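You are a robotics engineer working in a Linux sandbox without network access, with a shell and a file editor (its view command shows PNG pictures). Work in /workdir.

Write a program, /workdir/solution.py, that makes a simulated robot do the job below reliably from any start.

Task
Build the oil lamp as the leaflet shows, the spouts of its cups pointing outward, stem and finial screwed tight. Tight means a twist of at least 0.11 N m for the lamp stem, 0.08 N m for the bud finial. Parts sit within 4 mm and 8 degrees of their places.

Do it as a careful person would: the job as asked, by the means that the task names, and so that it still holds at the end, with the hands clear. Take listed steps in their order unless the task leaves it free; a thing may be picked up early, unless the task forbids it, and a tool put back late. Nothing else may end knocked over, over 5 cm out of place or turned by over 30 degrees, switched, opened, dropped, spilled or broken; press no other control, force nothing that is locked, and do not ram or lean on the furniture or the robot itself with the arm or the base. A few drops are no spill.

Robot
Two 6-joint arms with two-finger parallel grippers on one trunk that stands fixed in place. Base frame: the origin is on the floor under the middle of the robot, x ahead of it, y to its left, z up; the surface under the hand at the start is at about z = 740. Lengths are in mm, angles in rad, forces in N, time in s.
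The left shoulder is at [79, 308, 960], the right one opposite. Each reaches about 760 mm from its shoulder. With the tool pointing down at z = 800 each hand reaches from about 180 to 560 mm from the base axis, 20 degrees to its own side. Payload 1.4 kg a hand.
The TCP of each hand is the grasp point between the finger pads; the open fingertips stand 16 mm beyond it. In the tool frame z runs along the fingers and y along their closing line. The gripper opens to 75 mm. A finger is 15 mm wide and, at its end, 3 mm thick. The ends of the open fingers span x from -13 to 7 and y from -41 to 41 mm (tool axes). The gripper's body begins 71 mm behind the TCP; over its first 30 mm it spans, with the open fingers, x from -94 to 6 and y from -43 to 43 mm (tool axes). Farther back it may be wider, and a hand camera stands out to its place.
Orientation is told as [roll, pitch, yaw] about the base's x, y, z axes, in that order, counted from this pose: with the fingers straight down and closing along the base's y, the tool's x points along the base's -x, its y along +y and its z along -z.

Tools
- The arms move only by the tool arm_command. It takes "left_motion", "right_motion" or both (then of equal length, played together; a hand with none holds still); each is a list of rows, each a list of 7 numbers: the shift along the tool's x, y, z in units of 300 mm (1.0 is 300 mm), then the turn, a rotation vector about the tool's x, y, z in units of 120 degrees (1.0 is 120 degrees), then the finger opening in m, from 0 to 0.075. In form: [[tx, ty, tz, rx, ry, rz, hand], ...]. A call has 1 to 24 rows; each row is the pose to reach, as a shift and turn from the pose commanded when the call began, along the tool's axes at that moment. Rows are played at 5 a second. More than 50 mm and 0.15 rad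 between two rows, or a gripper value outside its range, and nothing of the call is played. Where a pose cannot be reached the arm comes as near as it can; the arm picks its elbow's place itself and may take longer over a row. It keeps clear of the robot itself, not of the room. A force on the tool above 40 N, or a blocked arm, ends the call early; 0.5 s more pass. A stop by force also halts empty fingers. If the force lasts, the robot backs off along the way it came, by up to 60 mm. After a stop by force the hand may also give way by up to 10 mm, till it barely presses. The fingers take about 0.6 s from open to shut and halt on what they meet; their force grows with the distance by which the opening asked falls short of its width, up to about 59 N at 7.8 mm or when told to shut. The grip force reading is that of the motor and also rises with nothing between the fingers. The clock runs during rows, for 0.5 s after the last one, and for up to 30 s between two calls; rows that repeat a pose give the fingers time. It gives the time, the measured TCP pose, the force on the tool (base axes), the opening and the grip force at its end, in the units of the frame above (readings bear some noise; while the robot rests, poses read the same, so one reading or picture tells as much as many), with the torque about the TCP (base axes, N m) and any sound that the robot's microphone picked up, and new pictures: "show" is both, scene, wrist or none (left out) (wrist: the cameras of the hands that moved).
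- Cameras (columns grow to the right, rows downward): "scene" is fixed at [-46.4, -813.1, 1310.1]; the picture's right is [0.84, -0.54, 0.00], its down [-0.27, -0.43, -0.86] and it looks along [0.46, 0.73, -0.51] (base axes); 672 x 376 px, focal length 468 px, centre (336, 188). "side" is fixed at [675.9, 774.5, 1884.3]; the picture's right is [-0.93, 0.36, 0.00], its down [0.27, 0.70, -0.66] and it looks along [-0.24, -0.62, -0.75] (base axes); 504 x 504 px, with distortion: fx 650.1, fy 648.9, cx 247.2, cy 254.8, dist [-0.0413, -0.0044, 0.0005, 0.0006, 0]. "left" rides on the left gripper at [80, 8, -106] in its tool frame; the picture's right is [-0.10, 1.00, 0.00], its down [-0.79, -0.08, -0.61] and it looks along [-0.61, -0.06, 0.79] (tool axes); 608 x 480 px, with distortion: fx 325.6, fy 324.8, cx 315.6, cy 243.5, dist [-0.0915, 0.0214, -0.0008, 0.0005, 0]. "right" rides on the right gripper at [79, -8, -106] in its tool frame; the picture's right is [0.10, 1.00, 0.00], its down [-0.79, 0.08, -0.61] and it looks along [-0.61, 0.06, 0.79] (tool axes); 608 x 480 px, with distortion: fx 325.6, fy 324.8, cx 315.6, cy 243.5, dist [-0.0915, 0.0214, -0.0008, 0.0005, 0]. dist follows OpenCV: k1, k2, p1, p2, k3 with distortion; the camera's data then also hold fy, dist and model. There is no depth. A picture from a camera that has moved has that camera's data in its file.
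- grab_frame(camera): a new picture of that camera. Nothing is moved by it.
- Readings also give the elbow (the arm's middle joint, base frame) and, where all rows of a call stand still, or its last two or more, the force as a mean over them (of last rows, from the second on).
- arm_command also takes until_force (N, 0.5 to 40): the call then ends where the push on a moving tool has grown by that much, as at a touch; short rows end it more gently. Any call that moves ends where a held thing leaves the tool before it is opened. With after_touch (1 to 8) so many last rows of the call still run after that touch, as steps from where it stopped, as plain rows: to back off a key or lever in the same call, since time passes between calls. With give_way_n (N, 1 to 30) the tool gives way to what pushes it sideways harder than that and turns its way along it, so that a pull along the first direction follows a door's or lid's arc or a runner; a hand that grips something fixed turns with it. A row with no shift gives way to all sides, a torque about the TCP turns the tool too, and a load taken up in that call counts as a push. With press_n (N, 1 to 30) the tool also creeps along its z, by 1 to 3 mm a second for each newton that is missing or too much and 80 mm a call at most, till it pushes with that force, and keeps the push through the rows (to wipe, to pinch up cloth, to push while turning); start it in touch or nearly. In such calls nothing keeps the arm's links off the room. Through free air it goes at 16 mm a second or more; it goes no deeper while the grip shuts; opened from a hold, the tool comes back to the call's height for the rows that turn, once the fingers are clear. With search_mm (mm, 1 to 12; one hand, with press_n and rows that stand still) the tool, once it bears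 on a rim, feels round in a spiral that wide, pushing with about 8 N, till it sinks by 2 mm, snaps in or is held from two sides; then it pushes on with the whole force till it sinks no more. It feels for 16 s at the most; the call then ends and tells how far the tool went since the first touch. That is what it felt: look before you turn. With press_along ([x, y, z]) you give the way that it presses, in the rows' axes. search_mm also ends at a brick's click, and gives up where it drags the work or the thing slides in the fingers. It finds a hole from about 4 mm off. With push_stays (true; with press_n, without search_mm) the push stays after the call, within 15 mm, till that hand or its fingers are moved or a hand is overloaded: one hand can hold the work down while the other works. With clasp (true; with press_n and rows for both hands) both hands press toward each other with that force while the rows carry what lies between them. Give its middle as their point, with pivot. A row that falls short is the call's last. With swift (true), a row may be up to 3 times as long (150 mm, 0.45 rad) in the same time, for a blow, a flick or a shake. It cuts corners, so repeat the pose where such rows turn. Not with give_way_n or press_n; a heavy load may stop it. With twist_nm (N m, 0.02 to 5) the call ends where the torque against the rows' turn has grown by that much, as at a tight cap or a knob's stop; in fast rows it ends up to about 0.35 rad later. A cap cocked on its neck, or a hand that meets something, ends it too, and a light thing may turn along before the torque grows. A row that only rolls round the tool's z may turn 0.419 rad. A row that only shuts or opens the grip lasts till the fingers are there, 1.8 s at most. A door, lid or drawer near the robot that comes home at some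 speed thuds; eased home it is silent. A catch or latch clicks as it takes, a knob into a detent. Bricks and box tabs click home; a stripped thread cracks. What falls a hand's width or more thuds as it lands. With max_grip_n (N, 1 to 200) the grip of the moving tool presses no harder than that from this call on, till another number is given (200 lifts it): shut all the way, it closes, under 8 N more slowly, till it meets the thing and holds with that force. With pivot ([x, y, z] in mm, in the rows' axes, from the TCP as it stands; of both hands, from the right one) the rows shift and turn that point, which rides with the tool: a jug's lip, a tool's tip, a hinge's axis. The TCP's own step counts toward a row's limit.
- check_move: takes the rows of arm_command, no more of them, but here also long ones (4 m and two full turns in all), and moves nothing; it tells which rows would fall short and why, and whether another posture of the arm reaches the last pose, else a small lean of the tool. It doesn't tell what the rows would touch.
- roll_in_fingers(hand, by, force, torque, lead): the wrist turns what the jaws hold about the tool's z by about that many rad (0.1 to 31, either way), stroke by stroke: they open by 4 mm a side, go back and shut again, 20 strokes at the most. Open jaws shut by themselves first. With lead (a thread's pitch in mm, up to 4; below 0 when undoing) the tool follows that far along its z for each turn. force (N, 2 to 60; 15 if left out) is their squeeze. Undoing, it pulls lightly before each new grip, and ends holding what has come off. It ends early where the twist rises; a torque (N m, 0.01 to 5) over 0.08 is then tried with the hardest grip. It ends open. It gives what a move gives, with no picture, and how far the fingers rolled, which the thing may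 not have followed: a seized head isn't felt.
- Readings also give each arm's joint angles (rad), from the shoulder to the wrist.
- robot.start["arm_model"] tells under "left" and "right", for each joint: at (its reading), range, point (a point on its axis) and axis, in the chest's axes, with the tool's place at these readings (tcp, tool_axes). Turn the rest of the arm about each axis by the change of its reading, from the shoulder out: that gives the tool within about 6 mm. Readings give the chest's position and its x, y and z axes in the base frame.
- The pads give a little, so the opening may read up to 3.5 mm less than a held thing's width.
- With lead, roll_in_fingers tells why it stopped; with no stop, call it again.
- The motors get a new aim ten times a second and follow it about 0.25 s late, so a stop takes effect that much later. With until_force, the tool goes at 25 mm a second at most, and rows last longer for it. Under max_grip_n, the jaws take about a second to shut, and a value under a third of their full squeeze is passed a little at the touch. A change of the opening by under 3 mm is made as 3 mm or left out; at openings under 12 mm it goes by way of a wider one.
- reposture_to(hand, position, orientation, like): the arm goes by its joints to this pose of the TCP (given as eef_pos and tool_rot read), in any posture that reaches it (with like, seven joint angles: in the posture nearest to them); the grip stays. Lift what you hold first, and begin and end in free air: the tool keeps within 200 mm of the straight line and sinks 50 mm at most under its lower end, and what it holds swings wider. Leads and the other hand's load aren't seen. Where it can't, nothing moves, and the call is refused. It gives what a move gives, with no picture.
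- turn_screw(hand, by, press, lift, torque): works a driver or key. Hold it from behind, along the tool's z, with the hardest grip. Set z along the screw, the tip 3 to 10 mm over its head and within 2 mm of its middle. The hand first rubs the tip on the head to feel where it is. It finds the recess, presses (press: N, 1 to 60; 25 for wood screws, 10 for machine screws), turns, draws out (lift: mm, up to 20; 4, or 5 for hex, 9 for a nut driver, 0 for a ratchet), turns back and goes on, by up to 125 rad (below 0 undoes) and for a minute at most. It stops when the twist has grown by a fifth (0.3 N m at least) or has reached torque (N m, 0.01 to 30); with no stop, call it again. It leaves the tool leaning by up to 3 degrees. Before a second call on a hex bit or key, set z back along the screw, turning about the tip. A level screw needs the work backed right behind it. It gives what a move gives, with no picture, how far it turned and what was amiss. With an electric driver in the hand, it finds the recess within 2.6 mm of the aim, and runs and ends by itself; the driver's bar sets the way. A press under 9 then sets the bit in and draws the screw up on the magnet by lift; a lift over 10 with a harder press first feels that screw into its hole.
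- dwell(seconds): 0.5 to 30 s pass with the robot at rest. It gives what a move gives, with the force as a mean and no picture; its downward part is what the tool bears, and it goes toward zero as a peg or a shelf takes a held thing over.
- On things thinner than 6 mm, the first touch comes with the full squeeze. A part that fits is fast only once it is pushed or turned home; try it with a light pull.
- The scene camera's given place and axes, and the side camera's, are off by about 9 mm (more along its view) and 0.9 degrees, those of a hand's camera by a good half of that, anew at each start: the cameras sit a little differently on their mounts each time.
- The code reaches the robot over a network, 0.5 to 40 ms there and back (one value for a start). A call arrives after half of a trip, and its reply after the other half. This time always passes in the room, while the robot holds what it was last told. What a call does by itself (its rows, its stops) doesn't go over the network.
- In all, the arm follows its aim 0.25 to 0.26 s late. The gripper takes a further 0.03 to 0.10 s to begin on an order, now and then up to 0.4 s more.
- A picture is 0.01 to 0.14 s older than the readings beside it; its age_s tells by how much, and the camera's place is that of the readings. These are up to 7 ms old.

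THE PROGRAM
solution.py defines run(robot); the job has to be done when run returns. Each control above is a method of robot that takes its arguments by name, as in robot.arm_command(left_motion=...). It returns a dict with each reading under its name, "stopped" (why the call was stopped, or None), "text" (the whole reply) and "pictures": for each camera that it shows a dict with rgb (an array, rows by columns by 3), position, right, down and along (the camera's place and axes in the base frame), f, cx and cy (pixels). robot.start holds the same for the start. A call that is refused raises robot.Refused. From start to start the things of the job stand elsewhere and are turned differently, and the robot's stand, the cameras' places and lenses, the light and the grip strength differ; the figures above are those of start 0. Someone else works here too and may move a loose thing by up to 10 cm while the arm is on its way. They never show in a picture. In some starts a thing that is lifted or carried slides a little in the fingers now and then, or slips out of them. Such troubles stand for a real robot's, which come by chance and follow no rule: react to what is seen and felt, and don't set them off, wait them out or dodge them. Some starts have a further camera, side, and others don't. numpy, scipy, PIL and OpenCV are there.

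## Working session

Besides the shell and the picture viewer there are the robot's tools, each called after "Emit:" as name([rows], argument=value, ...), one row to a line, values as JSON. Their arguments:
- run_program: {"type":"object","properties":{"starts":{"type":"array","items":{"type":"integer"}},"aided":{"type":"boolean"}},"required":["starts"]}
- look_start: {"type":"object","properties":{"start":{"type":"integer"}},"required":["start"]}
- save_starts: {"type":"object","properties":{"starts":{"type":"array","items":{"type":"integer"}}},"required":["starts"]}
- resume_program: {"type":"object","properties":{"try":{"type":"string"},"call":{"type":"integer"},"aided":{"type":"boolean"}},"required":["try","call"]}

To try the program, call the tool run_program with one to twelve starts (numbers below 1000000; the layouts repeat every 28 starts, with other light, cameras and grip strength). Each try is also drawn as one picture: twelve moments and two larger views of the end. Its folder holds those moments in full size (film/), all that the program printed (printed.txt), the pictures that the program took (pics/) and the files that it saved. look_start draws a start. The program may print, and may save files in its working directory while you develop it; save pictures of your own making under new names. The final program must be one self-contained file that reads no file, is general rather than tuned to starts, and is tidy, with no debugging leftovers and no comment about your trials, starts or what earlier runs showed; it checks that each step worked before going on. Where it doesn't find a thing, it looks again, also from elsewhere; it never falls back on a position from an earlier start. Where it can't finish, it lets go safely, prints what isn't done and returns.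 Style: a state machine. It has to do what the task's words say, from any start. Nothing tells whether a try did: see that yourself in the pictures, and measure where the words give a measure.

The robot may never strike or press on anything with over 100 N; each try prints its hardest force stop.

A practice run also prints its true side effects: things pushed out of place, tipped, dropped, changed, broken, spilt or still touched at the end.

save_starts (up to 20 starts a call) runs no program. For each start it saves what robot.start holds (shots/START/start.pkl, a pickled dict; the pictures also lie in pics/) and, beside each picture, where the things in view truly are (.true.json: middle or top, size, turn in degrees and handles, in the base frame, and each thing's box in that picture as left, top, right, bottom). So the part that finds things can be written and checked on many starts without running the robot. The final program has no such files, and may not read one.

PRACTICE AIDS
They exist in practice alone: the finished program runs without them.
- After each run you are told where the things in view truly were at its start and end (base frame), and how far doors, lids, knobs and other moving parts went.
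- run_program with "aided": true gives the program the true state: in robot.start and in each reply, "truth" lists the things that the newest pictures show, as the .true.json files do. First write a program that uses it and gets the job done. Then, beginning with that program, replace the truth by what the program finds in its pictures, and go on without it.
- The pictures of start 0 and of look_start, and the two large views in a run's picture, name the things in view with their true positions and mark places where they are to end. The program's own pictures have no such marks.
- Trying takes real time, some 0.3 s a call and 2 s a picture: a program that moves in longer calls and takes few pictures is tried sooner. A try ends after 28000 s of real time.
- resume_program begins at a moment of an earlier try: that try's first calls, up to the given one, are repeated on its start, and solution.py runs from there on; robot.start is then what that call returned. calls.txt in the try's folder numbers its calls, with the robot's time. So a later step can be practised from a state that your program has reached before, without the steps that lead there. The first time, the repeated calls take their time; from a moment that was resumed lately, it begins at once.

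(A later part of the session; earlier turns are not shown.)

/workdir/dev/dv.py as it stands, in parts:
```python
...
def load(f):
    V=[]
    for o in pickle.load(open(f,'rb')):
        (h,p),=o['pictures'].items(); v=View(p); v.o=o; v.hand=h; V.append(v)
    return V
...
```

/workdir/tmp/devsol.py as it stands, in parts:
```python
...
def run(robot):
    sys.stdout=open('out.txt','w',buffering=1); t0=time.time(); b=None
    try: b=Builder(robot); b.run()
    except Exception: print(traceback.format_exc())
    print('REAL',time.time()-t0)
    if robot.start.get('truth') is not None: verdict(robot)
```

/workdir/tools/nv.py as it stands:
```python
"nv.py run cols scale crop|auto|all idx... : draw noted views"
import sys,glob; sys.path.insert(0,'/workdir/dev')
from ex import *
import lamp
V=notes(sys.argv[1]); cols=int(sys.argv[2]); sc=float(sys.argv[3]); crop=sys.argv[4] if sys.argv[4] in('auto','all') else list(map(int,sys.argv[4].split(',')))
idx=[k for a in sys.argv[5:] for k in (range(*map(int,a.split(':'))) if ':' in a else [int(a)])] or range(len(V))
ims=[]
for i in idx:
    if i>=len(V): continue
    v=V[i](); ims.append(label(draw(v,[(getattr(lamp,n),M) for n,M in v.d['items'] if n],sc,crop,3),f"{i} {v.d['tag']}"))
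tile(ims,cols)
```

```bash
cd /workdir; grep -n "STATE\|plan\|examine\|gone\|part#\|not where\|turned\|anew\|site\|clear" runs/035_start27/out.txt | cut -c1-200 | grep -v "STATE \(choose\|pick\|mount\|plan\)" | tail -90
```

```text
67:26s anew#47 finial 0.53 [280.21 391.65 760.02] 87.40
69:26s STATE clear
70:28s clear cup [498.38  87.94 762.72] 0.00 2.49 2.00
72:28s examine#48 cup 0.63 [1.22 0.08 0.59][ 0.24 -0.85 -0.06]
77:28s STATE lay_down
81:29s examine#52 cup 0.65 [-1.61 0.97 1.66][-0.04 0.09 -1.16]
83:29s STATE clear
84:31s clear stem [233.13  46.61 762.41] 0.40 inf 3.96
86:31s examine#53 stem 0.55 [ 0.77 -1.86 -5.34][-1.67 0.81 -0.04]
87:33s anew#54 stem 0.56 [236.89  42.78 761.35] 93.01
92:33s STATE lay_down
96:35s examine#58 stem 0.67 [-1.39 0.4 -0.89][ 0.01 0.08 -0.22]
98:35s STATE clear
99:36s clear cup [243.06 -36.04 762.91] 0.02 1.66 2.03
101:37s examine#59 cup 0.65 [3.53 1.63 2.06][-0.11 -0.65 -2.01]
106:37s STATE lay_down
110:38s examine#63 cup 0.60 [1.2 0.43 0.48][ 0.37 -0.71 -0.28]
112:38s STATE clear
115:38s plan arm [399.54 303.15 779.17] left True 0.00 0.23 0.02 0.18
117:39s examine#64 arm 0.54 [-0.97 -1.55 0.06][-0.22 0.34 0.03]
136:40s plan arm [401.55 387.63 777.49] left True 0.00 1.28 0.02 0.18
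138:40s examine#74 arm 0.59 [-1.1 -2.6 0.2][-0.67 0.27 -0.05]
157:41s plan arm [401.59 260.76 777.19] left True 0.00 1.84 0.02 0.18
159:42s examine#84 arm 0.58 [ 0.02 -0.75 0.38][ 0.33 -0.24 -0.16]
186:43s plan arm [401.42 218.88 777.26] left True 0.00 2.11 0.02 0.24
188:44s examine#94 arm 0.56 [ 0.96 -1.21 -0.26][ 0.28 -0.59 -0.06]
214:45s plan arm [401.39 345.33 777.59] left True 0.00 2.52 0.02 0.48
216:45s examine#104 arm 0.43 [-1.24 -0.91 0.87][ 0.27 0.33 -0.06]
243:48s plan collar [235.89 293.39 758.77] left True 0.00 0.06 0.00 0.00
245:48s examine#114 collar 0.67 [ 1.24 3.17 -2.96][0.37 0.33 0.89]
261:49s plan stem [489.49 325.98 759.35] left True 0.00 2.06 0.01 0.01
263:49s examine#123 stem 0.50 [-0.68 -0.77 -2.08][-0.09 -0.31 -0.13]
264:50s anew#124 stem 0.50 [488.72 328.8  760.15] 92.96
272:51s STATE recover
279:53s STATE search
280:54s part#131 stem 0.63 [487.57 329.65 758.97] 92.91 90.52 1165.50
284:54s plan stem [487.57 329.65 758.97] left True 0.00 2.15 0.00 0.01
286:54s examine#133 stem 0.52 [-1.85 0.99 2.21][ 0.25 -0.19 -0.06]
287:55s anew#134 stem 0.53 [488.3  327.22 760.91] 92.72
344:57s STATE tighten
383:81s plan cup [291.8  234.17 761.79] left True 0.00 0.02 0.00 0.00
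385:81s examine#163 cup 0.67 [ 0.16 -0.04 0.83][-0.08 0.35 -0.1 ]
427:83s plan cup [ 382.14 -342.58  749.78] right True 0.00 0.12 0.00 0.00
429:83s examine#181 cup 0.49 [-0.73 -0.91 1.38][0.35 0.99 0.67]
430:86s anew#182 cup 0.49 [ 381.86 -343.74  751.55] 1.11
514:89s plan cup [ 260.02 -138.66  766.98] right True 0.00 0.16 0.00 0.00
516:90s examine#210 cup 0.52 [ 3.05 -0.52 -4.03][ 0.23 -0.3 -0.95]
517:92s anew#211 cup 0.53 [ 259.16 -135.57  762.66] 0.40
567:96s plan cup [ 233.6  -230.63  761.13] right True 0.00 1.11 0.00 0.00
569:96s examine#229 cup 0.60 [-2.33 2.84 -0.31][ 0.93 0.23 -1.54]
608:101s plan cup [326.73 -67.02 763.56] right False 0.00 2.40 0.01 0.39
610:101s examine#245 cup 0.00 [ -4.24 -12.4  0.72][ 0.11 -0.09 2.22]
611:pick: the cup is not where it was
612:101s STATE recover
624:105s STATE search
625:106s part#256 cup 0.41 [374.04 -47.02 761.76] 62.30 87.44 1045.18
629:108s plan cup [374.04 -47.02 761.76] left True 0.00 inf inf 0.41
630:plan: no hand can take the cup as it lies
631:108s STATE recover
643:112s STATE search
644:113s part#268 cup 0.42 [380.47 -46.1  760.02] 0.27 108.95 1026.19
648:115s plan cup [380.47 -46.1  760.02] right False 0.00 2.40 0.00 0.40
650:115s examine#270 cup 0.00 [0. 0. 0.][0. 0. 0.]
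651:pick: the cup is not where it was
652:115s STATE recover
664:119s STATE search
665:120s part#281 cup 0.38 [381.4  -49.86 762.05] 60.98 -26.47 953.48
667:120s part#283 cup 0.52 [377.53 -46.99 761.29] 0.80 117.28 1299.57
671:122s plan cup [377.53 -46.99 761.29] right False 0.00 2.41 0.00 0.40
673:123s examine#285 cup 0.00 [2.61 2.19 0.25][ -0.14  0.01 -77.04]
674:pick: the cup is not where it was
675:123s STATE recover
687:127s STATE search
688:128s part#296 cup 0.40 [380.52 -45.93 760.05] 0.91 116.51 995.12
692:130s plan cup [380.52 -45.93 760.05] right False 0.00 2.40 0.00 0.40
694:130s examine#298 cup 0.00 [0. 0. 0.][0. 0. 0.]
695:pick: the cup is not where it was
696:130s STATE recover
708:134s STATE search
709:135s part#309 cup 0.44 [380.4  -45.9  760.66] 0.68 117.20 1030.58
713:137s plan cup [380.4  -45.9  760.66] right False 0.00 2.41 0.00 0.40
715:137s examine#311 cup 0.00 [0. 0. 0.][0. 0. 0.]
716:pick: the cup is not where it was
717:137s STATE recover
729:141s STATE search
730:142s part#322 cup 0.43 [379.3  -46.02 760.13] 0.88 118.09 1005.78
734:144s plan cup [379.3  -46.02 760.13] right False 0.00 2.41 0.00 0.40
736:144s examine#324 cup 0.00 [0. 0. 0.][0. 0. 0.]
737:pick: the cup is not where it was
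738:144s STATE give_up
```

```bash
cd /workdir; cat tools/ins.py tools/brief.py; sed -n 1,200p dev/ex.py | grep -n "def " ; python tools/ins.py 035_start27 | cut -c1-200 | head -60
```

```text
"ins.py run : the sight after each press, with line-up counts"
import sys,glob,re
f=(glob.glob(f'/workdir/runs/{sys.argv[1]}*')+glob.glob(f'/workdir/mock/{sys.argv[1]}'))[0]+'/out.txt'
L=[re.sub(r'\s+',' ',l.strip()).replace('[ ','[') for l in open(f)]; n=0; last=''
for i,l in enumerate(L):
    if ' seat ' in l or re.match(r'(?!\d+s )',l) or ' fitted#' in l and 'STATE' in L[min(i+1,len(L)-1)]: print(l[:150])
    elif ' miss ' in l: n+=1; last=l.split('miss')[1]
    elif ' sight#' in l and not any(' miss ' in x for x in L[i+1:i+2]): print('     ',n,last,'->',l.split(' ',1)[1][:120]); n=0
    elif ' held#' in l:
        v=list(map(float,re.findall(r'-?\d+\.\d*',l.split('[',1)[1])))
        if max(map(abs,v[:3]))>1 or max(map(abs,v[3:]))>2: print('   ',l[:110])
"brief.py run [regex to drop] : condensed log"
import sys,glob,re
f=(glob.glob(f'/workdir/runs/{sys.argv[1]}*')+glob.glob(f'/workdir/mock/{sys.argv[1]}'))[0]+'/out.txt'
keep=sys.argv[2] if len(sys.argv)>2 else r'^(?!\d+s )|s plan|s clear |seat |set down|stroke|unseat|anew|turned|STATE (recover|search|give)'
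for l in open(f):
    if re.search(keep,l): print(re.sub(r'\s+',' ',l.strip()).replace('[ ','[')[:170])
3:def P(p,yaw=0,tilt=0,az=None):
6:def tr(o,name): return [t for t in o.get('truth') or [] if name in t['name']]
7:def aim_at(h,target,dist,yaw,tilt,az=None):
10:def goto(h,M,hold=2):
14:def finger_fit(h,v):
18:def base_pose(p): return shift(p[0],p[1],BOARD)@spin(p[2])
19:def fmt(M): s=step_of(M); return f'{s[:3]} {s[3:]/DEG}'
20:def quick_cal(h,place,n=10):
36:def setup(robot,cal,start=27):
43:def keep(v,tag,**kw):
46:def views(f):
51:def settle(h,M,n=4,tol=0.7):
59:def show(o,h,tag=''): print(tag,{k:v for k,v in o.items() if k not in('text','pictures','truth') and not k.startswith(('left','right','chest'))},'tool',h.tool[:3,3],'F',o['left_contact_force'],o['left_moment'],'open',o['left_opening'],o['left_gripper_force'])
61:    def __init__(s,h,B,shape,H,name,seat):
63:    def see(s,tag=None,hs=.4):
70:    def goal(s,d,yaw=0): return s.B@s.seat@shift(d)@spin(yaw*DEG)@inv(s.H)
71:def tipjac(h,tip):
75:def align(g,tip,depth,off=(0,0),tol=.45,yaw=True,n=8,say=True):
91:def lower(g,height,v,by=3):
95:def body_room(M):
100:def notes(run):
103:    def mk(d):
109:def bench27(robot,cls):
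116:    def put(k,x,y,az=0,lean=0): b.loose.append(Part(k,k.resting(spin(az*DEG)@turn(Y*lean*DEG),np.array([x-5,y-2,749.]))))
122:    def __init__(s,start): s.start=start
123:def survey(s,run='030'):
128:def compare(w,s):
135:def verdict(robot):
    23s held#44 0.56 0.57 109 [-0.6 -0.14 0.45][0.07 0.16 2.55]
    39s held#66 0.50 0.52 153 [-0.96 0.07 1.44][0.19 0.04 -0.1 ]
39s seat arm left 0 0.13 0.00 5.37
      2  [-0.04 -0.06] 0.21 4.67 -> sight#71 0.64 0.59 [0.21 0.13 -0.16][0.15 0.18 -0.4 ] [3.0, -1.6, 6.1]
39s fitted#73 arm 0 0.53 185 [0.26 -0.26 0.04][-0.38 1.58 0.21]
40s seat arm left 4 0.34 0.00 10.26
      2  [-0.2 0.23] 0.38 8.23 -> sight#81 0.62 0.59 [-0.14 -0.29 0.51][-0.17 -0.16 0.2 ] [0.7, -0.6, 5.4]
41s fitted#83 arm 4 0.65 160 [0.12 -0. 0.16][-0.09 1.53 -0.06]
42s seat arm left 3 1.13 0.00 5.73
    42s held#87 0.55 0.54 133 [-0.55 -0.11 0.25][-0.67 3.83 0.23]
      2  [0.45 -0.04] 0.18 6.34 -> sight#91 0.57 0.63 [0.89 0.06 0.02][-0.13 -0.1 -0.21] [-1.4, -0.8, 5.1]
43s fitted#93 arm 3 0.55 183 [0.21 0.18 0.11][-0.33 1.64 -0.18]
44s seat arm left 1 1.11 0.00 5.69
      2  [-0.13 -0.32] 0.04 6.73 -> sight#101 0.54 0.63 [0.7 -0.09 -0.31][0.49 -0.09 0.41] [1.5, -0.5, 5.3]
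45s fitted#103 arm 1 0.69 189 [0.17 0.13 0.04][-0.25 1.66 -0.09]
46s seat arm left 2 0.60 0.00 31.56
      2  [0.07 -0.45] 0.21 8.07 -> sight#111 0.56 0.49 [0.24 -0.06 -0.08][0.74 -0.09 0.1 ] [1.2, 0.1, 6.4]
48s fitted#113 arm 2 0.50 300 [0.32 0.19 0.14][0.63 1.51 0.34]
48s seat collar left 0 0.01 90.00 0.87
      1  [-0.24 0.09] 0.00 10.55 -> sight#120 0.59 0.61 [0.01 -0.07 -1.2 ][0.29 -0.08 89.91] [2.2, -2.0, 3.1]
49s fitted#122 collar 0 0.60 212 [0.08 -0.05 -1.32][-0.23 -0.3 0.1 ]
51s seat stem left 0 0.30 -120.00 48.77
mount: stopped in row 3 (left hand): the held thing left the tool; the commanded pose is now the measured one
the stem has fallen
53s fitted#130 collar 0 0.51 163 [-0.03 0.35 -0.64][0.16 -0.18 -0.13]
55s seat stem left 0 0.29 -120.00 48.67
      4  [-0.29 -1.72] 0.00 6.41 -> sight#143 0.59 0.56 [0.04 0.18 5.42][-0.4 -0.39 -120.14] [4.6, 1.2, -0.5]
57s fitted#145 stem 0 0.53 157 [-0.18 0.12 4.8 ][-0.23 0.43 -0.11]
81s seat cup left 1 0.46 0.00 1.85
      4  [0.29 0.17] 0.09 10.49 -> sight#178 0.59 0.54 [-0.4 0.22 0.94][-0.38 0.59 0.11] [3.8, 0.2, 2.5]
83s fitted#180 cup 1 0.63 198 [0.14 0.17 0.37][-0.45 1.25 0.17]
    86s held#184 0.36 0.36 221 [-0.02 0.45 1.09][-0.52 0.55 0.29]
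86s seat cup right 4 0.53 0.00 0.86
      4  [1.05 1.3 ] 0.06 3.97 -> sight#197 0.42 0.54 [0.92 -0.96 7.68][0.2 -0.03 0.28] [0.5, -0.6, 7.3]
      4  [1.28 1.21] 0.06 6.28 -> sight#207 0.40 0.49 [-0.07 0.1 -0. ][-0.82 -0.06 0.47] [1.6, 0.9, 7.1]
89s fitted#209 cup 4 0.57 187 [-0. 0.24 -0.41][-0.47 1.12 -0.37]
    93s held#213 0.46 0.46 220 [1.12 0.27 0.64][0.79 0.64 -0.28]
93s seat cup right 3 0.71 0.00 1.44
      4  [0.64 1.81] -0.11 2.66 -> sight#226 0.50 0.38 [0.5 -0.06 -0.17][0.81 -0.77 -0.33] [-3.0, -4.6, 1.8]
96s fitted#228 cup 3 0.41 184 [0.02 -0.08 0.33][0.47 0.29 0.09]
96s seat cup right 2 0.70 0.00 14.40
      3  [-0.12 1.37] -0.12 -0.76 -> sight#242 0.43 0.53 [-0.46 0.03 -0.35][-0.34 -0.1 -0.07] [-0.1, -0.7, 2.2]
99s fitted#244 cup 2 0.63 188 [-0.05 0.39 -0.19][-0.15 0.79 -0.89]
pick: the cup is not where it was
105s fitted#255 cup 2 0.52 101 [0.36 0.12 -1.72][0.25 1.47 -0.08]
plan: no hand can take the cup as it lies
112s fitted#267 cup 2 0.54 97 [0.46 0.04 -1.81][0.29 1.46 0.33]
pick: the cup is not where it was
119s fitted#280 cup 2 0.53 99 [0.42 0.11 -1.7 ][0.41 1.43 -0.2 ]
pick: the cup is not where it was
127s fitted#295 cup 2 0.54 100 [0.44 0.11 -1.74][0.33 1.57 -0.01]
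pick: the cup is not where it was
134s fitted#308 cup 2 0.53 101 [0.41 0.1 -1.68][0.36 1.61 -0.05]
pick: the cup is not where it was
141s fitted#321 cup 2 0.53 98 [0.52 0. -1.74][0.34 1.54 -0.43]
pick: the cup is not where it was
Not done: 1 x cup not fitted; 1 x dish not fitted; 1 x finial not fitted
REAL 624.1373958587646
VERDICT [373. 48.] arm r60z821 r59z821 r59z821 r59z821 r59z821; collar r0z844; cup r94z762y-161 r96z844y-2 r97z844y-2 r97z844y1 r97z844y-1; dish r256z
```

```bash
cd /workdir; python tools/nv.py 035_start27 3 0.7 all 229 245 256 270 283 285; sed -n 600,612p runs/035_start27/out.txt | cut -c1-200; sed -n 428,515p runs/035_start27/out.txt | cut -c1-170
```

```text
98s sight#240 0.44 0.54 [-1.28 0.79 7.82][ 0.85 -0.51 0.13] [0.9, 2.4, 0.5]
98s   miss [-0.12  1.37] -0.12 -0.76
98s fitted#241 arm 2 0.44 150 [ 0.16 0.2 -0.03][ 0.21 0.59 -0.17]
98s sight#242 0.43 0.53 [-0.46 0.03 -0.35][-0.34 -0.1 -0.07] [-0.1, -0.7, 2.2]
99s lamp#243 0.45 1306 [1.46 0.08 2.16][ 0.14 -0.07 0.19]
99s fitted#244 cup 2 0.63 188 [-0.05 0.39 -0.19][-0.15 0.79 -0.89]
99s STATE choose
99s STATE plan
101s plan cup [326.73 -67.02 763.56] right False 0.00 2.40 0.01 0.39
101s STATE pick
101s examine#245 cup 0.00 [ -4.24 -12.4  0.72][ 0.11 -0.09 2.22]
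pick: the cup is not where it was
101s STATE recover
83s STATE pick
83s examine#181 cup 0.49 [-0.73 -0.91 1.38][0.35 0.99 0.67]
86s anew#182 cup 0.49 [ 381.86 -343.74  751.55] 1.11
86s refind#183 cup 0.43 203 [-0.04 -0.01 -0.02][0.28 0.63 0.08]
86s at grasp [-0.06 -2.  0.77][ 0.27 -0.17 0.22] [-0.8, 0.6, 0.9]
86s grip 41.00
86s held#184 0.36 0.36 221 [-0.02 0.45 1.09][-0.52 0.55 0.29]
86s STATE mount
86s seat cup right 4 0.53 0.00 0.86
86s held#185 0.55 0.55 224 [ 0.5 -0.06 -0.64][-0.11 -0.56 -0.48]
86s lamp#186 0.45 940 [-0.69 0.87 -1.52][ 0.19 -0.28 0.09]
86s fitted#187 arm 4 0.46 212 [-0.15 0.16 -0.47][ 0.17 0.5 -0.27]
87s fitted#188 arm 4 0.43 200 [ 0.02 0.18 -0.65][-0.18 0.46 -0.07]
87s sight#189 0.44 0.54 [ 1.23 -0.87 16.3 ][ 0.29 -0.06 -0.15] [0.3, 0.2, -0.1]
87s   miss [3.06 2.64] 0.15 7.68
87s     tap [-14.9   -2.62  -0.  ] [-21.81  -0.59   0.37] [19.  20.5 19. ]
87s     tap [ 6.91 -2.04 -0.  ] [ 2.17 -0.63 -1.59] [19.  20.5 19. ]
87s     tap [ 4.74 -0.   -0.  ] [5.7  1.75 1.47] [19.  20.5 19. ]
87s     tap [-0.   -3.16 -0.  ] [-0.59 -2.   -0.46] [19.  20.5 19. ]
87s fitted#190 arm 4 0.42 197 [ 0.04 0.18 -0.53][-0.01 0.63 -0.1 ]
87s sight#191 0.42 0.52 [ 0.22 0.51 14.79][ 0.51 0.08 -0.1 ] [-0.6, -1.0, -0.8]
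87s   miss [1.24 1.44] 0.10 6.19
87s     tap [-6.79 -2.65 -0.  ] [-17.37   1.06   0.13] [17. 22. 19.]
87s     tap [10.59 -3.72 -0.  ] [ 1.1  -0.21 -0.34] [20.5 23.5 19. ]
87s     tap [ 9.49 -3.51 -0.  ] [ 5.97 -0.31  0.93] [20.5 25.  19. ]
87s     tap [ 3.52 -3.2  -0.  ] [ 0.52 -2.14 -0.79] [22. 25. 19.]
87s     tap [ 3. -0. -0.] [2.66 1.8  0.15] [22. 25. 19.]
87s     tap [ 0.   -2.85 -0.  ] [-3.39 -1.93 -0.18] [17. 25. 19.]
87s     tap [ 3.73 -0.   -0.  ] [7.41 1.54 0.56] [20. 25. 19.]
87s     tap [-3.69 -2.46 -0.  ] [-11.32  -1.33  -0.19] [15. 25. 19.]
87s     tap [ 7.64 -0.   -0.  ] [6.35 1.67 0.6 ] [20. 25. 19.]
87s fitted#192 arm 4 0.45 197 [ 0.06 0.21 -0.4 ][-0.01 0.61 -0.17]
87s sight#193 0.42 0.52 [-0.1  0.63 13.51][0.52 0.3 0.04] [-0.5, -1.0, -0.6]
87s   miss [0.68 0.83] -0.04 4.92
87s     tap [-3.82 -1.66  0.  ] [-8.69  0.57 -1.58] [13.  26.5 19. ]
87s     tap [ 4.87 -2.23  0.  ] [ 3.5  -0.32  0.65] [20. 28. 19.]
87s     tap [ 1.37 -1.91  0.  ] [-0.49 -2.   -0.23] [21.5 28.  19. ]
87s     tap [1.86 0.   0.  ] [-0.45 -0.   -0.21] [23. 28. 19.]
87s     tap [2.31 0.   0.  ] [5.34 1.55 1.12] [21. 28. 19.]
87s     tap [-3.03 -0.    0.  ] [-8.28  0.52 -0.69] [11. 28. 19.]
87s     tap [ 5.25 -1.98  0.  ] [ 4.99 -0.4  -0.42] [21.  29.5 19. ]
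87s     tap [ 0.   -1.57  0.  ] [-1.18 -1.94 -0.52] [11.  29.5 19. ]
87s     tap [1.45 0.   0.  ] [ 2.74 -0.13  0.37] [19.  29.5 19. ]
87s fitted#194 arm 4 0.43 200 [ 0.08 0.23 -0.42][ 0.01 0.59 -0.15]
87s sight#195 0.42 0.52 [ 0.51 0.14 12.58][ 0.52 0.27 -0.07] [0.3, 0.2, 0.5]
87s   miss [1.05 1.3 ] 0.06 3.97
87s     tap [-5.92 -2.63 -0.  ] [-11.79  -1.26   0.46] [10.  29.5 19. ]
87s     tap [ 5.87 -0.   -0.  ] [ 4.76  1.4  -0.2 ] [19.  29.5 19. ]
87s     tap [ 0.   -2.77 -0.  ] [-0.12 -3.   -0.29] [10.  29.5 19. ]
87s fitted#196 arm 4 0.48 192 [ 0.01 0.35 -0.37][-0.04 0.86 -0.26]
88s sight#197 0.42 0.54 [ 0.92 -0.96 7.68][ 0.2 -0.03 0.28] [0.5, -0.6, 7.3]
88s fitted#198 arm 4 0.43 199 [ 0.06 0.2 -0.46][ 0.12 0.62 -0.17]
88s sight#199 0.44 0.51 [-1.09 1.06 17.17][-0.25 0.52 0.55] [0.7, -0.4, 0.6]
88s   miss [1.23 0.73] -0.55 8.58
88s     tap [-5.35  0.    9.63] [-6.48  0.63 10.08] [10.  29.5 19. ]
88s fitted#200 arm 4 0.42 197 [ 0.1  0.32 -0.48][ 0.21 0.81 -0.28]
88s sight#201 0.45 0.51 [-2.58 3.33 17.39][0.1 0.65 0.03] [-0.1, 0.3, 0.6]
88s   miss [-0.68 -0.4 ] -0.03 8.84
88s     tap [ 2.95 -0.    0.  ] [ 1.36 -0.15 -0.29] [19.  29.5 19. ]
88s     tap [ 1.59 -0.    0.  ] [-0.19 -0.06  0.41] [20.5 29.5 19. ]
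88s     tap [1.78 0.   0.  ] [ 1.92  1.77 -0.41] [20.5 29.5 19. ]
88s     tap [-0.   -1.77  0.  ] [ 2.36 -2.15 -1.15] [10.  29.5 19. ]
88s     tap [-2.5  0.   0. ] [-6.17  0.37  1.06] [10.  29.5 19. ]
88s     tap [3.67 0.   0.  ] [2.8  1.86 0.38] [20.5 29.5 19. ]
88s     tap [ 0.   -1.84  0.  ] [-0.57 -2.99  0.06] [10.  29.5 19. ]
88s     tap [1.45 0.   0.  ] [ 0.73  0.92 -0.59] [20.5 29.5 19. ]
88s fitted#202 arm 4 0.44 197 [ 0.1  0.31 -0.66][ 0.09 0.8 -0.15]
88s sight#203 0.44 0.51 [-1.26 1.51 16.94][-0.13 0.45 -0.04] [1.4, 1.4, -0.3]
88s   miss [1.15 0.78] 0.04 8.36
88s     tap [-5.2 -0.  -0. ] [-13.92   0.57  -0.05] [10.  29.5 19. ]
88s     tap [ 8.72 -0.   -0.  ] [ 7.17 -0.52 -1.37] [20.5 29.5 19. ]
88s     tap [ 1.55 -0.    0.  ] [0.18 0.   0.14] [22.  29.5 19. ]
88s     tap [ 1.38 -0.    0.  ] [1.64 1.8  1.57] [22.  29.5 19. ]
88s     tap [-0.   -1.96 -0.  ] [-1.42 -1.94 -1.51] [10.  29.5 19. ]
88s fitted#204 arm 4 0.44 199 [ 0.05 0.29 -0.65][-0.04 0.53 -0.18]
88s sight#205 0.44 0.51 [-0.44 0.92 14.88][-0.02 0.6 -0.06] [0.6, 0.9, -0.5]
88s   miss [1.28 1.21] 0.06 6.28
89s     tap [-6.48 -1.6  -0.  ] [-13.05  -0.21   0.7 ] [10. 31. 19.]
89s     tap [ 6.57 -0.   -0.  ] [6.19 0.51 0.37] [22. 31. 19.]
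89s     tap [ 0.  -1.9 -0. ] [ 1.07 -1.14  0.23] [10. 31. 19.]
89s fitted#206 arm 4 0.44 181 [ 0.01 0.38 -0.43][ 0.08 0.88 -0.22]
89s sight#207 0.40 0.49 [-0.07 0.1 -0. ][-0.82 -0.06 0.47] [1.6, 0.9, 7.1]
89s lamp#208 0.45 995 [-0.88 0.04 2.69][0.15 0.04 0.23]
89s fitted#209 cup 4 0.57 187 [-0.  0.24 -0.41][-0.47 1.12 -0.37]
89s STATE choose
89s STATE plan
89s plan cup [ 260.02 -138.66  766.98] right True 0.00 0.16 0.00 0.00
89s STATE pick
```

View /workdir/tmp/a.png

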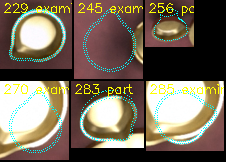

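```bash
cd /workdir; cat > tools/lags.py <<'E'
"lags.py run... : aim minus joint at rest, by hand and direction"
import sys,glob,pickle,numpy as np
np.set_printoptions(precision=0,suppress=True,linewidth=200)
for r in sys.argv[1:]:
  for d in sorted(glob.glob(f'/workdir/runs/{r}*')):
    R=[]
    with open(d+'/moves.pkl','rb') as f:
        while True:
            try: R.append(pickle.load(f))
            except EOFError: break
    for name in ('left','right'):
        M=[m for m in R if m[0]==name and m[4]>=1]
        if not M: continue
        lag=np.array([m[2][-1]-m[3] for m in M])*1000; mv=np.array([m[3]-m[1][0] for m in M]); last=np.array([m[1][-1]-m[1][max(len(m[1])-3,0)] for m in M])
        out=[]
        for s in (-1,1):
            ok=(s*mv>0.01)&(s*last>0.003)
            out.append(' '.join(f'{np.median(lag[ok[:,j],j]):4.0f}±{np.std(lag[ok[:,j],j].clip(-35,35)):2.0f}' if ok[:,j].sum()>2 else '   -   ' for j in range(6)))
        print(d[-11:],name[0],len(M),'|',out[0],'|',out[1])
E
python tools/lags.py 035 034 033
```

```text
035_start27 l 151 |   -6± 3  -23± 7  -16± 6   -9± 8   -9± 5  -10± 8 |    7± 4   18± 6    9± 6   10± 4   10± 4   12± 3
035_start27 r 71 |   -2± 3  -23± 5  -22± 7   -6± 6  -19± 8  -10± 4 |    5± 4   18± 5    5± 6   17± 4    7± 3   11± 4
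/035_start5 l 78 |   -5± 3  -32± 8  -19± 8  -16± 9  -10± 5   -7± 5 |    5± 5   21± 5   18±11   10± 7   14± 3   12± 4
/035_start5 r 315 |   -5± 5  -26± 8  -19±11  -14± 9  -12± 5  -15± 6 |    7± 6   24± 8   10± 9   13± 8   11± 7   16± 9
034_start27 l 1 |    -       -       -       -       -       -    |    -       -       -       -       -       -   
/034_start5 l 1 |    -       -       -       -       -       -    |    -       -       -       -       -       -   
033_start27 l 383 |   -5± 5  -26±11  -13±11  -18±13   -9±11  -11± 7 |    5± 5   14± 9   16±11    8±10    9±10   14± 6
033_start27 r 175 |   -3± 5  -20± 9  -21±10  -14± 8  -10± 7   -6± 9 |   -1± 7   21± 8    9± 8   14± 7   12± 6   10± 6
/033_start5 l 104 |   -4± 2  -28± 7  -18±10  -19± 8   -9± 4  -11± 5 |    4± 5   20± 6   10±10    7± 7   11± 3   16± 5
/033_start5 r 26 |   -5± 2  -22± 5  -11±12  -12±10  -13± 5  -16± 8 |    2±10   18± 8   12±11   15± 6   15± 3   16± 5
```

```bash
cd /workdir; grep -n "finial\|held#\|sight#\|STATE\|miss\|grip\|refind" runs/035_start5/out.txt | sed -n '/plan finial/,/STATE tighten/p' | cut -c1-190 | head -70
```

```text
711:104s plan finial [ 379.51 -493.88  750.06] right True 0.00 2.69 0.00 0.48
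712:104s STATE pick
713:104s examine#284 finial 0.46 [-1.16 5.34 -3.31][ 2.71 -1.79 -0.01]
714:105s anew#285 finial 0.48 [ 378.31 -486.27  756.51] 74.76
715:105s refind#286 finial 0.41 87 [ 0.56 -0.47 0.77][ 0.09 -0.24 0.02]
717:105s grip 18.20
718:105s held#287 0.45 0.45 54 [-2.59 -0.48 -2.62][0.94 7.87 1.1 ]
719:105s STATE mount
720:105s seat finial right 0 0.67 165.00 39.65
721:105s held#288 0.34 0.25 57 [ 0.15 -0.12 -0.04][ 0.15 -0.78 0.07]
723:105s sight#290 0.65 0.34 [-1.2 -1.52 19.84][ 0.19  0.28 165.29] [0.6, 1.0, 2.1]
724:105s   miss [-1.72 -0.86] 0.00 11.23
734:105s sight#291 0.65 0.34 [-1.05 -0.78 19.75][ 0.52  0.03 165.26] [0.8, 1.3, 0.1]
735:105s   miss [-1.3  -0.24] 0.00 11.14
745:105s sight#292 0.68 0.33 [-0.3  0.53 19.47][ -0.45 -0.38 165.19] [1.7, 0.7, 0.3]
746:105s   miss [-0.07  0.69] 0.00 10.87
756:106s sight#293 0.65 0.33 [-0.51 0.48 19.54][ -0.24 -0.2 165.18] [-0.2, 0.6, 0.6]
757:106s   miss [-0.29  0.72] 0.00 10.94
767:106s sight#294 0.64 0.28 [-4.28 2.38 18.56][ 5.91 -2.64 165.68] [-2.0, 2.9, 7.9]
768:106s sight#295 0.65 0.27 [-5.25 0.54 18.72][ 1.63 -0.77 164.75] [0.6, 1.5, 0.6]
769:106s   miss [-4.71  2.49] 0.00 10.09
779:106s sight#296 0.65 0.29 [-5.06 1.09 18.68][ 1.27 -0.32 164.65] [1.7, 2.2, 2.6]
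780:106s   miss [-4.31  2.94] 0.00 10.05
790:106s sight#297 0.66 0.29 [-4.97 1.76 18.51][ 1.72 -0.62 164.66] [0.4, -0.6, 0.9]
791:106s   miss [-3.97  3.52] 0.00 9.88
801:106s sight#298 0.66 0.29 [-3.75 2.23 17.96][ 0.49 -0.59 164.64] [-0.8, 0.7, 1.5]
802:106s   miss [-2.65  3.5 ] 0.00 9.33
812:106s sight#299 0.68 0.30 [-3.62 2.15 17.9 ][ 3.31 -1.61 165.31] [-0.6, 2.1, 6.9]
813:107s held#300 0.32 0.32 71 [ 1.15 2.41 -2.22][-0.15 -4.1  1.82]
814:107s sight#301 0.68 0.17 [-0.25 0.07 20.75][ -4.92  1.16 163.41] [1.0, 2.3, 0.8]
815:107s   miss [-0.23  0.23] 0.00 12.15
817:107s STATE recover
818:the finial has fallen
833:111s STATE choose
834:111s STATE search
837:112s part#318 finial 0.64 [580.96 -83.89 759.97] 90.43 112.83 664.46
839:112s STATE choose
840:112s STATE plan
841:114s plan finial [580.96 -83.89 759.97] right False 0.00 8.52 5.02 0.48
842:114s STATE pick
843:114s examine#320 finial 0.60 [ 0.99 -0.85 -1.65][ 0.88 -1.55 -0.2 ]
844:114s refind#321 finial 0.59 103 [ 0.1  0.25 -0.16][ 0.49 -0.27 -0.05]
846:114s grip 20.80
847:114s held#322 0.59 0.60 108 [-1.36 0.05 0.96][ 0.04 1.08 -3.75]
848:114s STATE lay_down
849:116s set down finial right [ 487.   -441.06  760.  ] 90.00 1.69 1.50 85
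850:116s held#323 0.55 0.55 108 [-0.09 0.18 0.27][-0.12 0.4 -0.5 ]
852:116s examine#324 finial 0.51 [-0.25 -2.06 -2.85][ 0.8 -1.33 -0.03]
853:117s anew#325 finial 0.30 [ 478.79 -455.33  766.39] 20.83
854:117s STATE choose
855:117s STATE plan
856:117s plan finial [ 476.93 -458.52  761.06] right True 0.00 1.51 0.01 0.48
857:117s STATE pick
858:117s examine#326 finial 0.57 [-0.91 -1.14 1.96][-0.55 1.11 0.05]
859:117s refind#327 finial 0.57 107 [-0.44 -0.31 -1.42][ 0.11 -0.03 0.05]
861:117s grip 21.00
862:117s held#328 0.62 0.62 112 [-1.51 0.23 0.7 ][ 0.14 0.41 -0.85]
863:117s STATE mount
864:117s seat finial right 0 0.01 -135.00 48.98
865:117s held#329 0.63 0.63 116 [-0.14 -0.  0.06][-0.04 -0.47 -0.2 ]
867:117s sight#331 0.48 0.62 [-1.65 1.48 13.08][  1.15  0.99 -135.16] [1.6, 1.1, 0.3]
868:117s   miss [-0.47  1.68] 0.00 4.47
878:117s sight#332 0.48 0.64 [ 0.31 0.23 12.72][  1.61  0.18 -135. ] [1.2, -0.1, 0.3]
879:117s   miss [0.5  0.22] 0.00 4.12
882:117s sight#333 0.46 0.63 [ 0.37 0.34 12.86][  1.49  0.16 -134.98] [-1.3, -0.3, -1.3]
883:117s   miss [0.6  0.31] 0.00 4.26
893:118s sight#334 0.46 0.63 [ 0.51 0.45 12.19][  1.58  0.18 -135.01] [0.3, 0.7, -0.4]
894:118s   miss [0.75 0.35] 0.00 3.59
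898:118s sight#335 0.45 0.60 [-0.28 0.44 5.47][  0.19  0.  -134.89] [4.6, 1.7, 1.3]
900:118s fitted#337 finial 0 0.44 97 [-0.4 -0.08 5.28][-0.04 -0.46 -0.22]
```

```bash
cd /workdir; sed -n 1,40p tools/nv.py; python tools/nv.py 035_start5 4 2.2 auto 284 285 286 287 288 290 320 322 324 325 326 329
```

```text
"nv.py run cols scale crop|auto|all idx... : draw noted views"
import sys,glob; sys.path.insert(0,'/workdir/dev')
from ex import *
import lamp
V=notes(sys.argv[1]); cols=int(sys.argv[2]); sc=float(sys.argv[3]); crop=sys.argv[4] if sys.argv[4] in('auto','all') else list(map(int,sys.argv[4].split(',')))
idx=[k for a in sys.argv[5:] for k in (range(*map(int,a.split(':'))) if ':' in a else [int(a)])] or range(len(V))
ims=[]
for i in idx:
    if i>=len(V): continue
    v=V[i](); ims.append(label(draw(v,[(getattr(lamp,n),M) for n,M in v.d['items'] if n],sc,crop,3),f"{i} {v.d['tag']}"))
tile(ims,cols)
```

View /workdir/tmp/a.png

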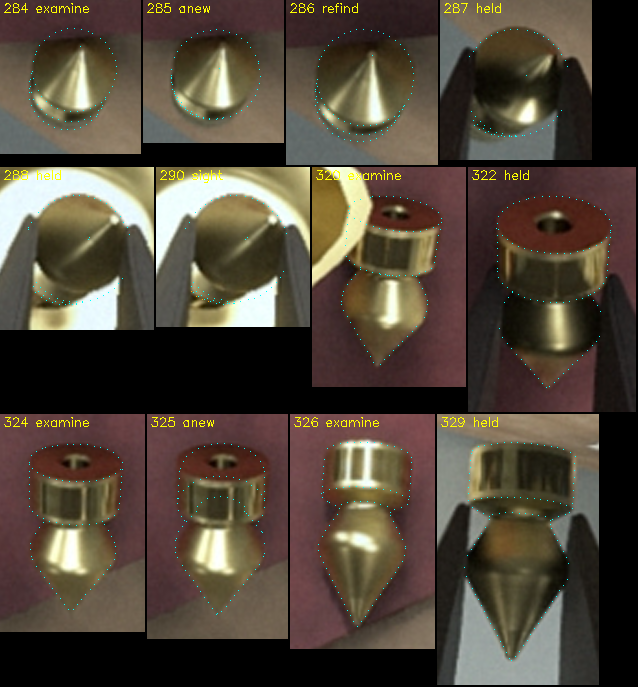

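```bash
cd /workdir; for r in 033_start27 033_start5 035_start27 035_start5; do awk '/ plan | clear | stroke /{k=$3} / grip /{printf "%s:%s ", k, $3}' runs/$r/out.txt; echo; done | cut -c1-900; sed -n '/def verdict/,$p' dev/ex.py; sed -n 1,30p runs/035_start5/calls.txt | cut -c1-150 | head -5; wc -l runs/035_start5/calls.txt; tail -3 runs/035_start27/calls.txt | cut -c1-200
```

```text
stem:22.20 finial:20.70 base:59.70 arm:7.40 arm:7.40 arm:7.40 arm:7.40 arm:20.70 arm:5.90 arm:5.90 arm:5.90 arm:7.40 arm:6.60 arm:20.70 arm:20.70 collar:22.60 stem:22.20 stem:22.20 stem:22.20 stem:22.20 stem:22.20 stem:22.20 stem:22.20 stem:22.20 cup:41.00 cup:39.80 cup:41.00 cup:41.00 cup:40.20 cup:39.80 cup:41.00 cup:41.00 dish:16.80 finial:21.10 finial:21.10 
base:58.90 arm:6.70 arm:6.90 arm:7.20 arm:6.70 arm:7.40 arm:7.40 arm:7.00 arm:7.40 
finial:20.70 cup:41.00 stem:21.80 cup:40.20 arm:7.40 arm:7.40 arm:7.40 arm:7.40 arm:20.70 collar:21.80 stem:21.80 stem:22.20 stem:22.20 stem:22.20 stem:22.20 stem:22.20 stem:22.20 stem:22.20 stem:22.20 stem:22.60 cup:39.80 cup:41.00 cup:41.00 cup:40.20 
base:58.90 arm:6.90 arm:7.00 arm:7.50 arm:7.00 arm:7.00 arm:7.00 arm:7.00 arm:7.20 collar:23.00 stem:22.10 stem:22.20 stem:22.20 stem:22.40 stem:22.20 stem:22.20 stem:22.20 stem:22.20 stem:22.20 stem:22.20 cup:41.00 cup:39.80 cup:41.00 stem:22.10 cup:39.80 cup:41.00 dish:16.30 finial:18.20 finial:20.80 finial:21.00 finial:20.60 finial:21.00 finial:21.00 finial:20.60 finial:20.60 finial:21.00 finial:21.00 finial:20.60 finial:20.60 finial:20.80 finial:21.00 finial:20.60 finial:20.60 finial:20.60 finial:21.00 finial:20.80 finial:20.60 finial:20.60 finial:21.00 finial:20.80 finial:20.80 finial:20.50 finial:20.60 finial:21.00 finial:20.50 finial:21.00 finial:20.60 finial:20.60 finial:20.60 
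def verdict(robot):
    T=[]
    for c in ('scene','side','left','right'):
        try: r=robot.grab_frame(camera=c)
        except Exception: continue
        for t in r.get('truth') or []:
            if not any(o['name']==t['name'] and o['centre']==t['centre'] for o in T): T.append(t)
    ref=[t for t in T if t['name'] in('oil lamp base','locking collar','lamp stem')]
    if not ref: return print('VERDICT none')
    c=np.array(sorted(ref,key=lambda t:t['name'][0]!='o')[0]['centre']); out={}
    for t in T:
        d=np.array(t['centre'])-c
        if any(k in t['name'] for k in('lamp','cup','collar','dish','finial')): out.setdefault(t['name'].split()[-1],[]).append(f"r{norm(d[:2]):.0f}z{t['centre'][2]:.0f}"+(f"y{wrap(t['yaw']*DEG-heading(d))/DEG:.0f}" if 'cup' in t['name'] else '')+(f"t{t['tilt']:.0f}" if t['tilt']>2.5 else ''))
    print('VERDICT',c[:2],'; '.join(f"{k} {' '.join(v)}" for k,v in sorted(out.items())))
1 1.3 s reposture_to
2 3.2 s arm_command
3 4.0 s reposture_to
4 7.5 s arm_command
5 7.6 s grab_frame
1253 runs/035_start5/calls.txt
694 1027.2 s grab_frame
695 1027.2 s grab_frame
696 1027.2 s grab_frame
```

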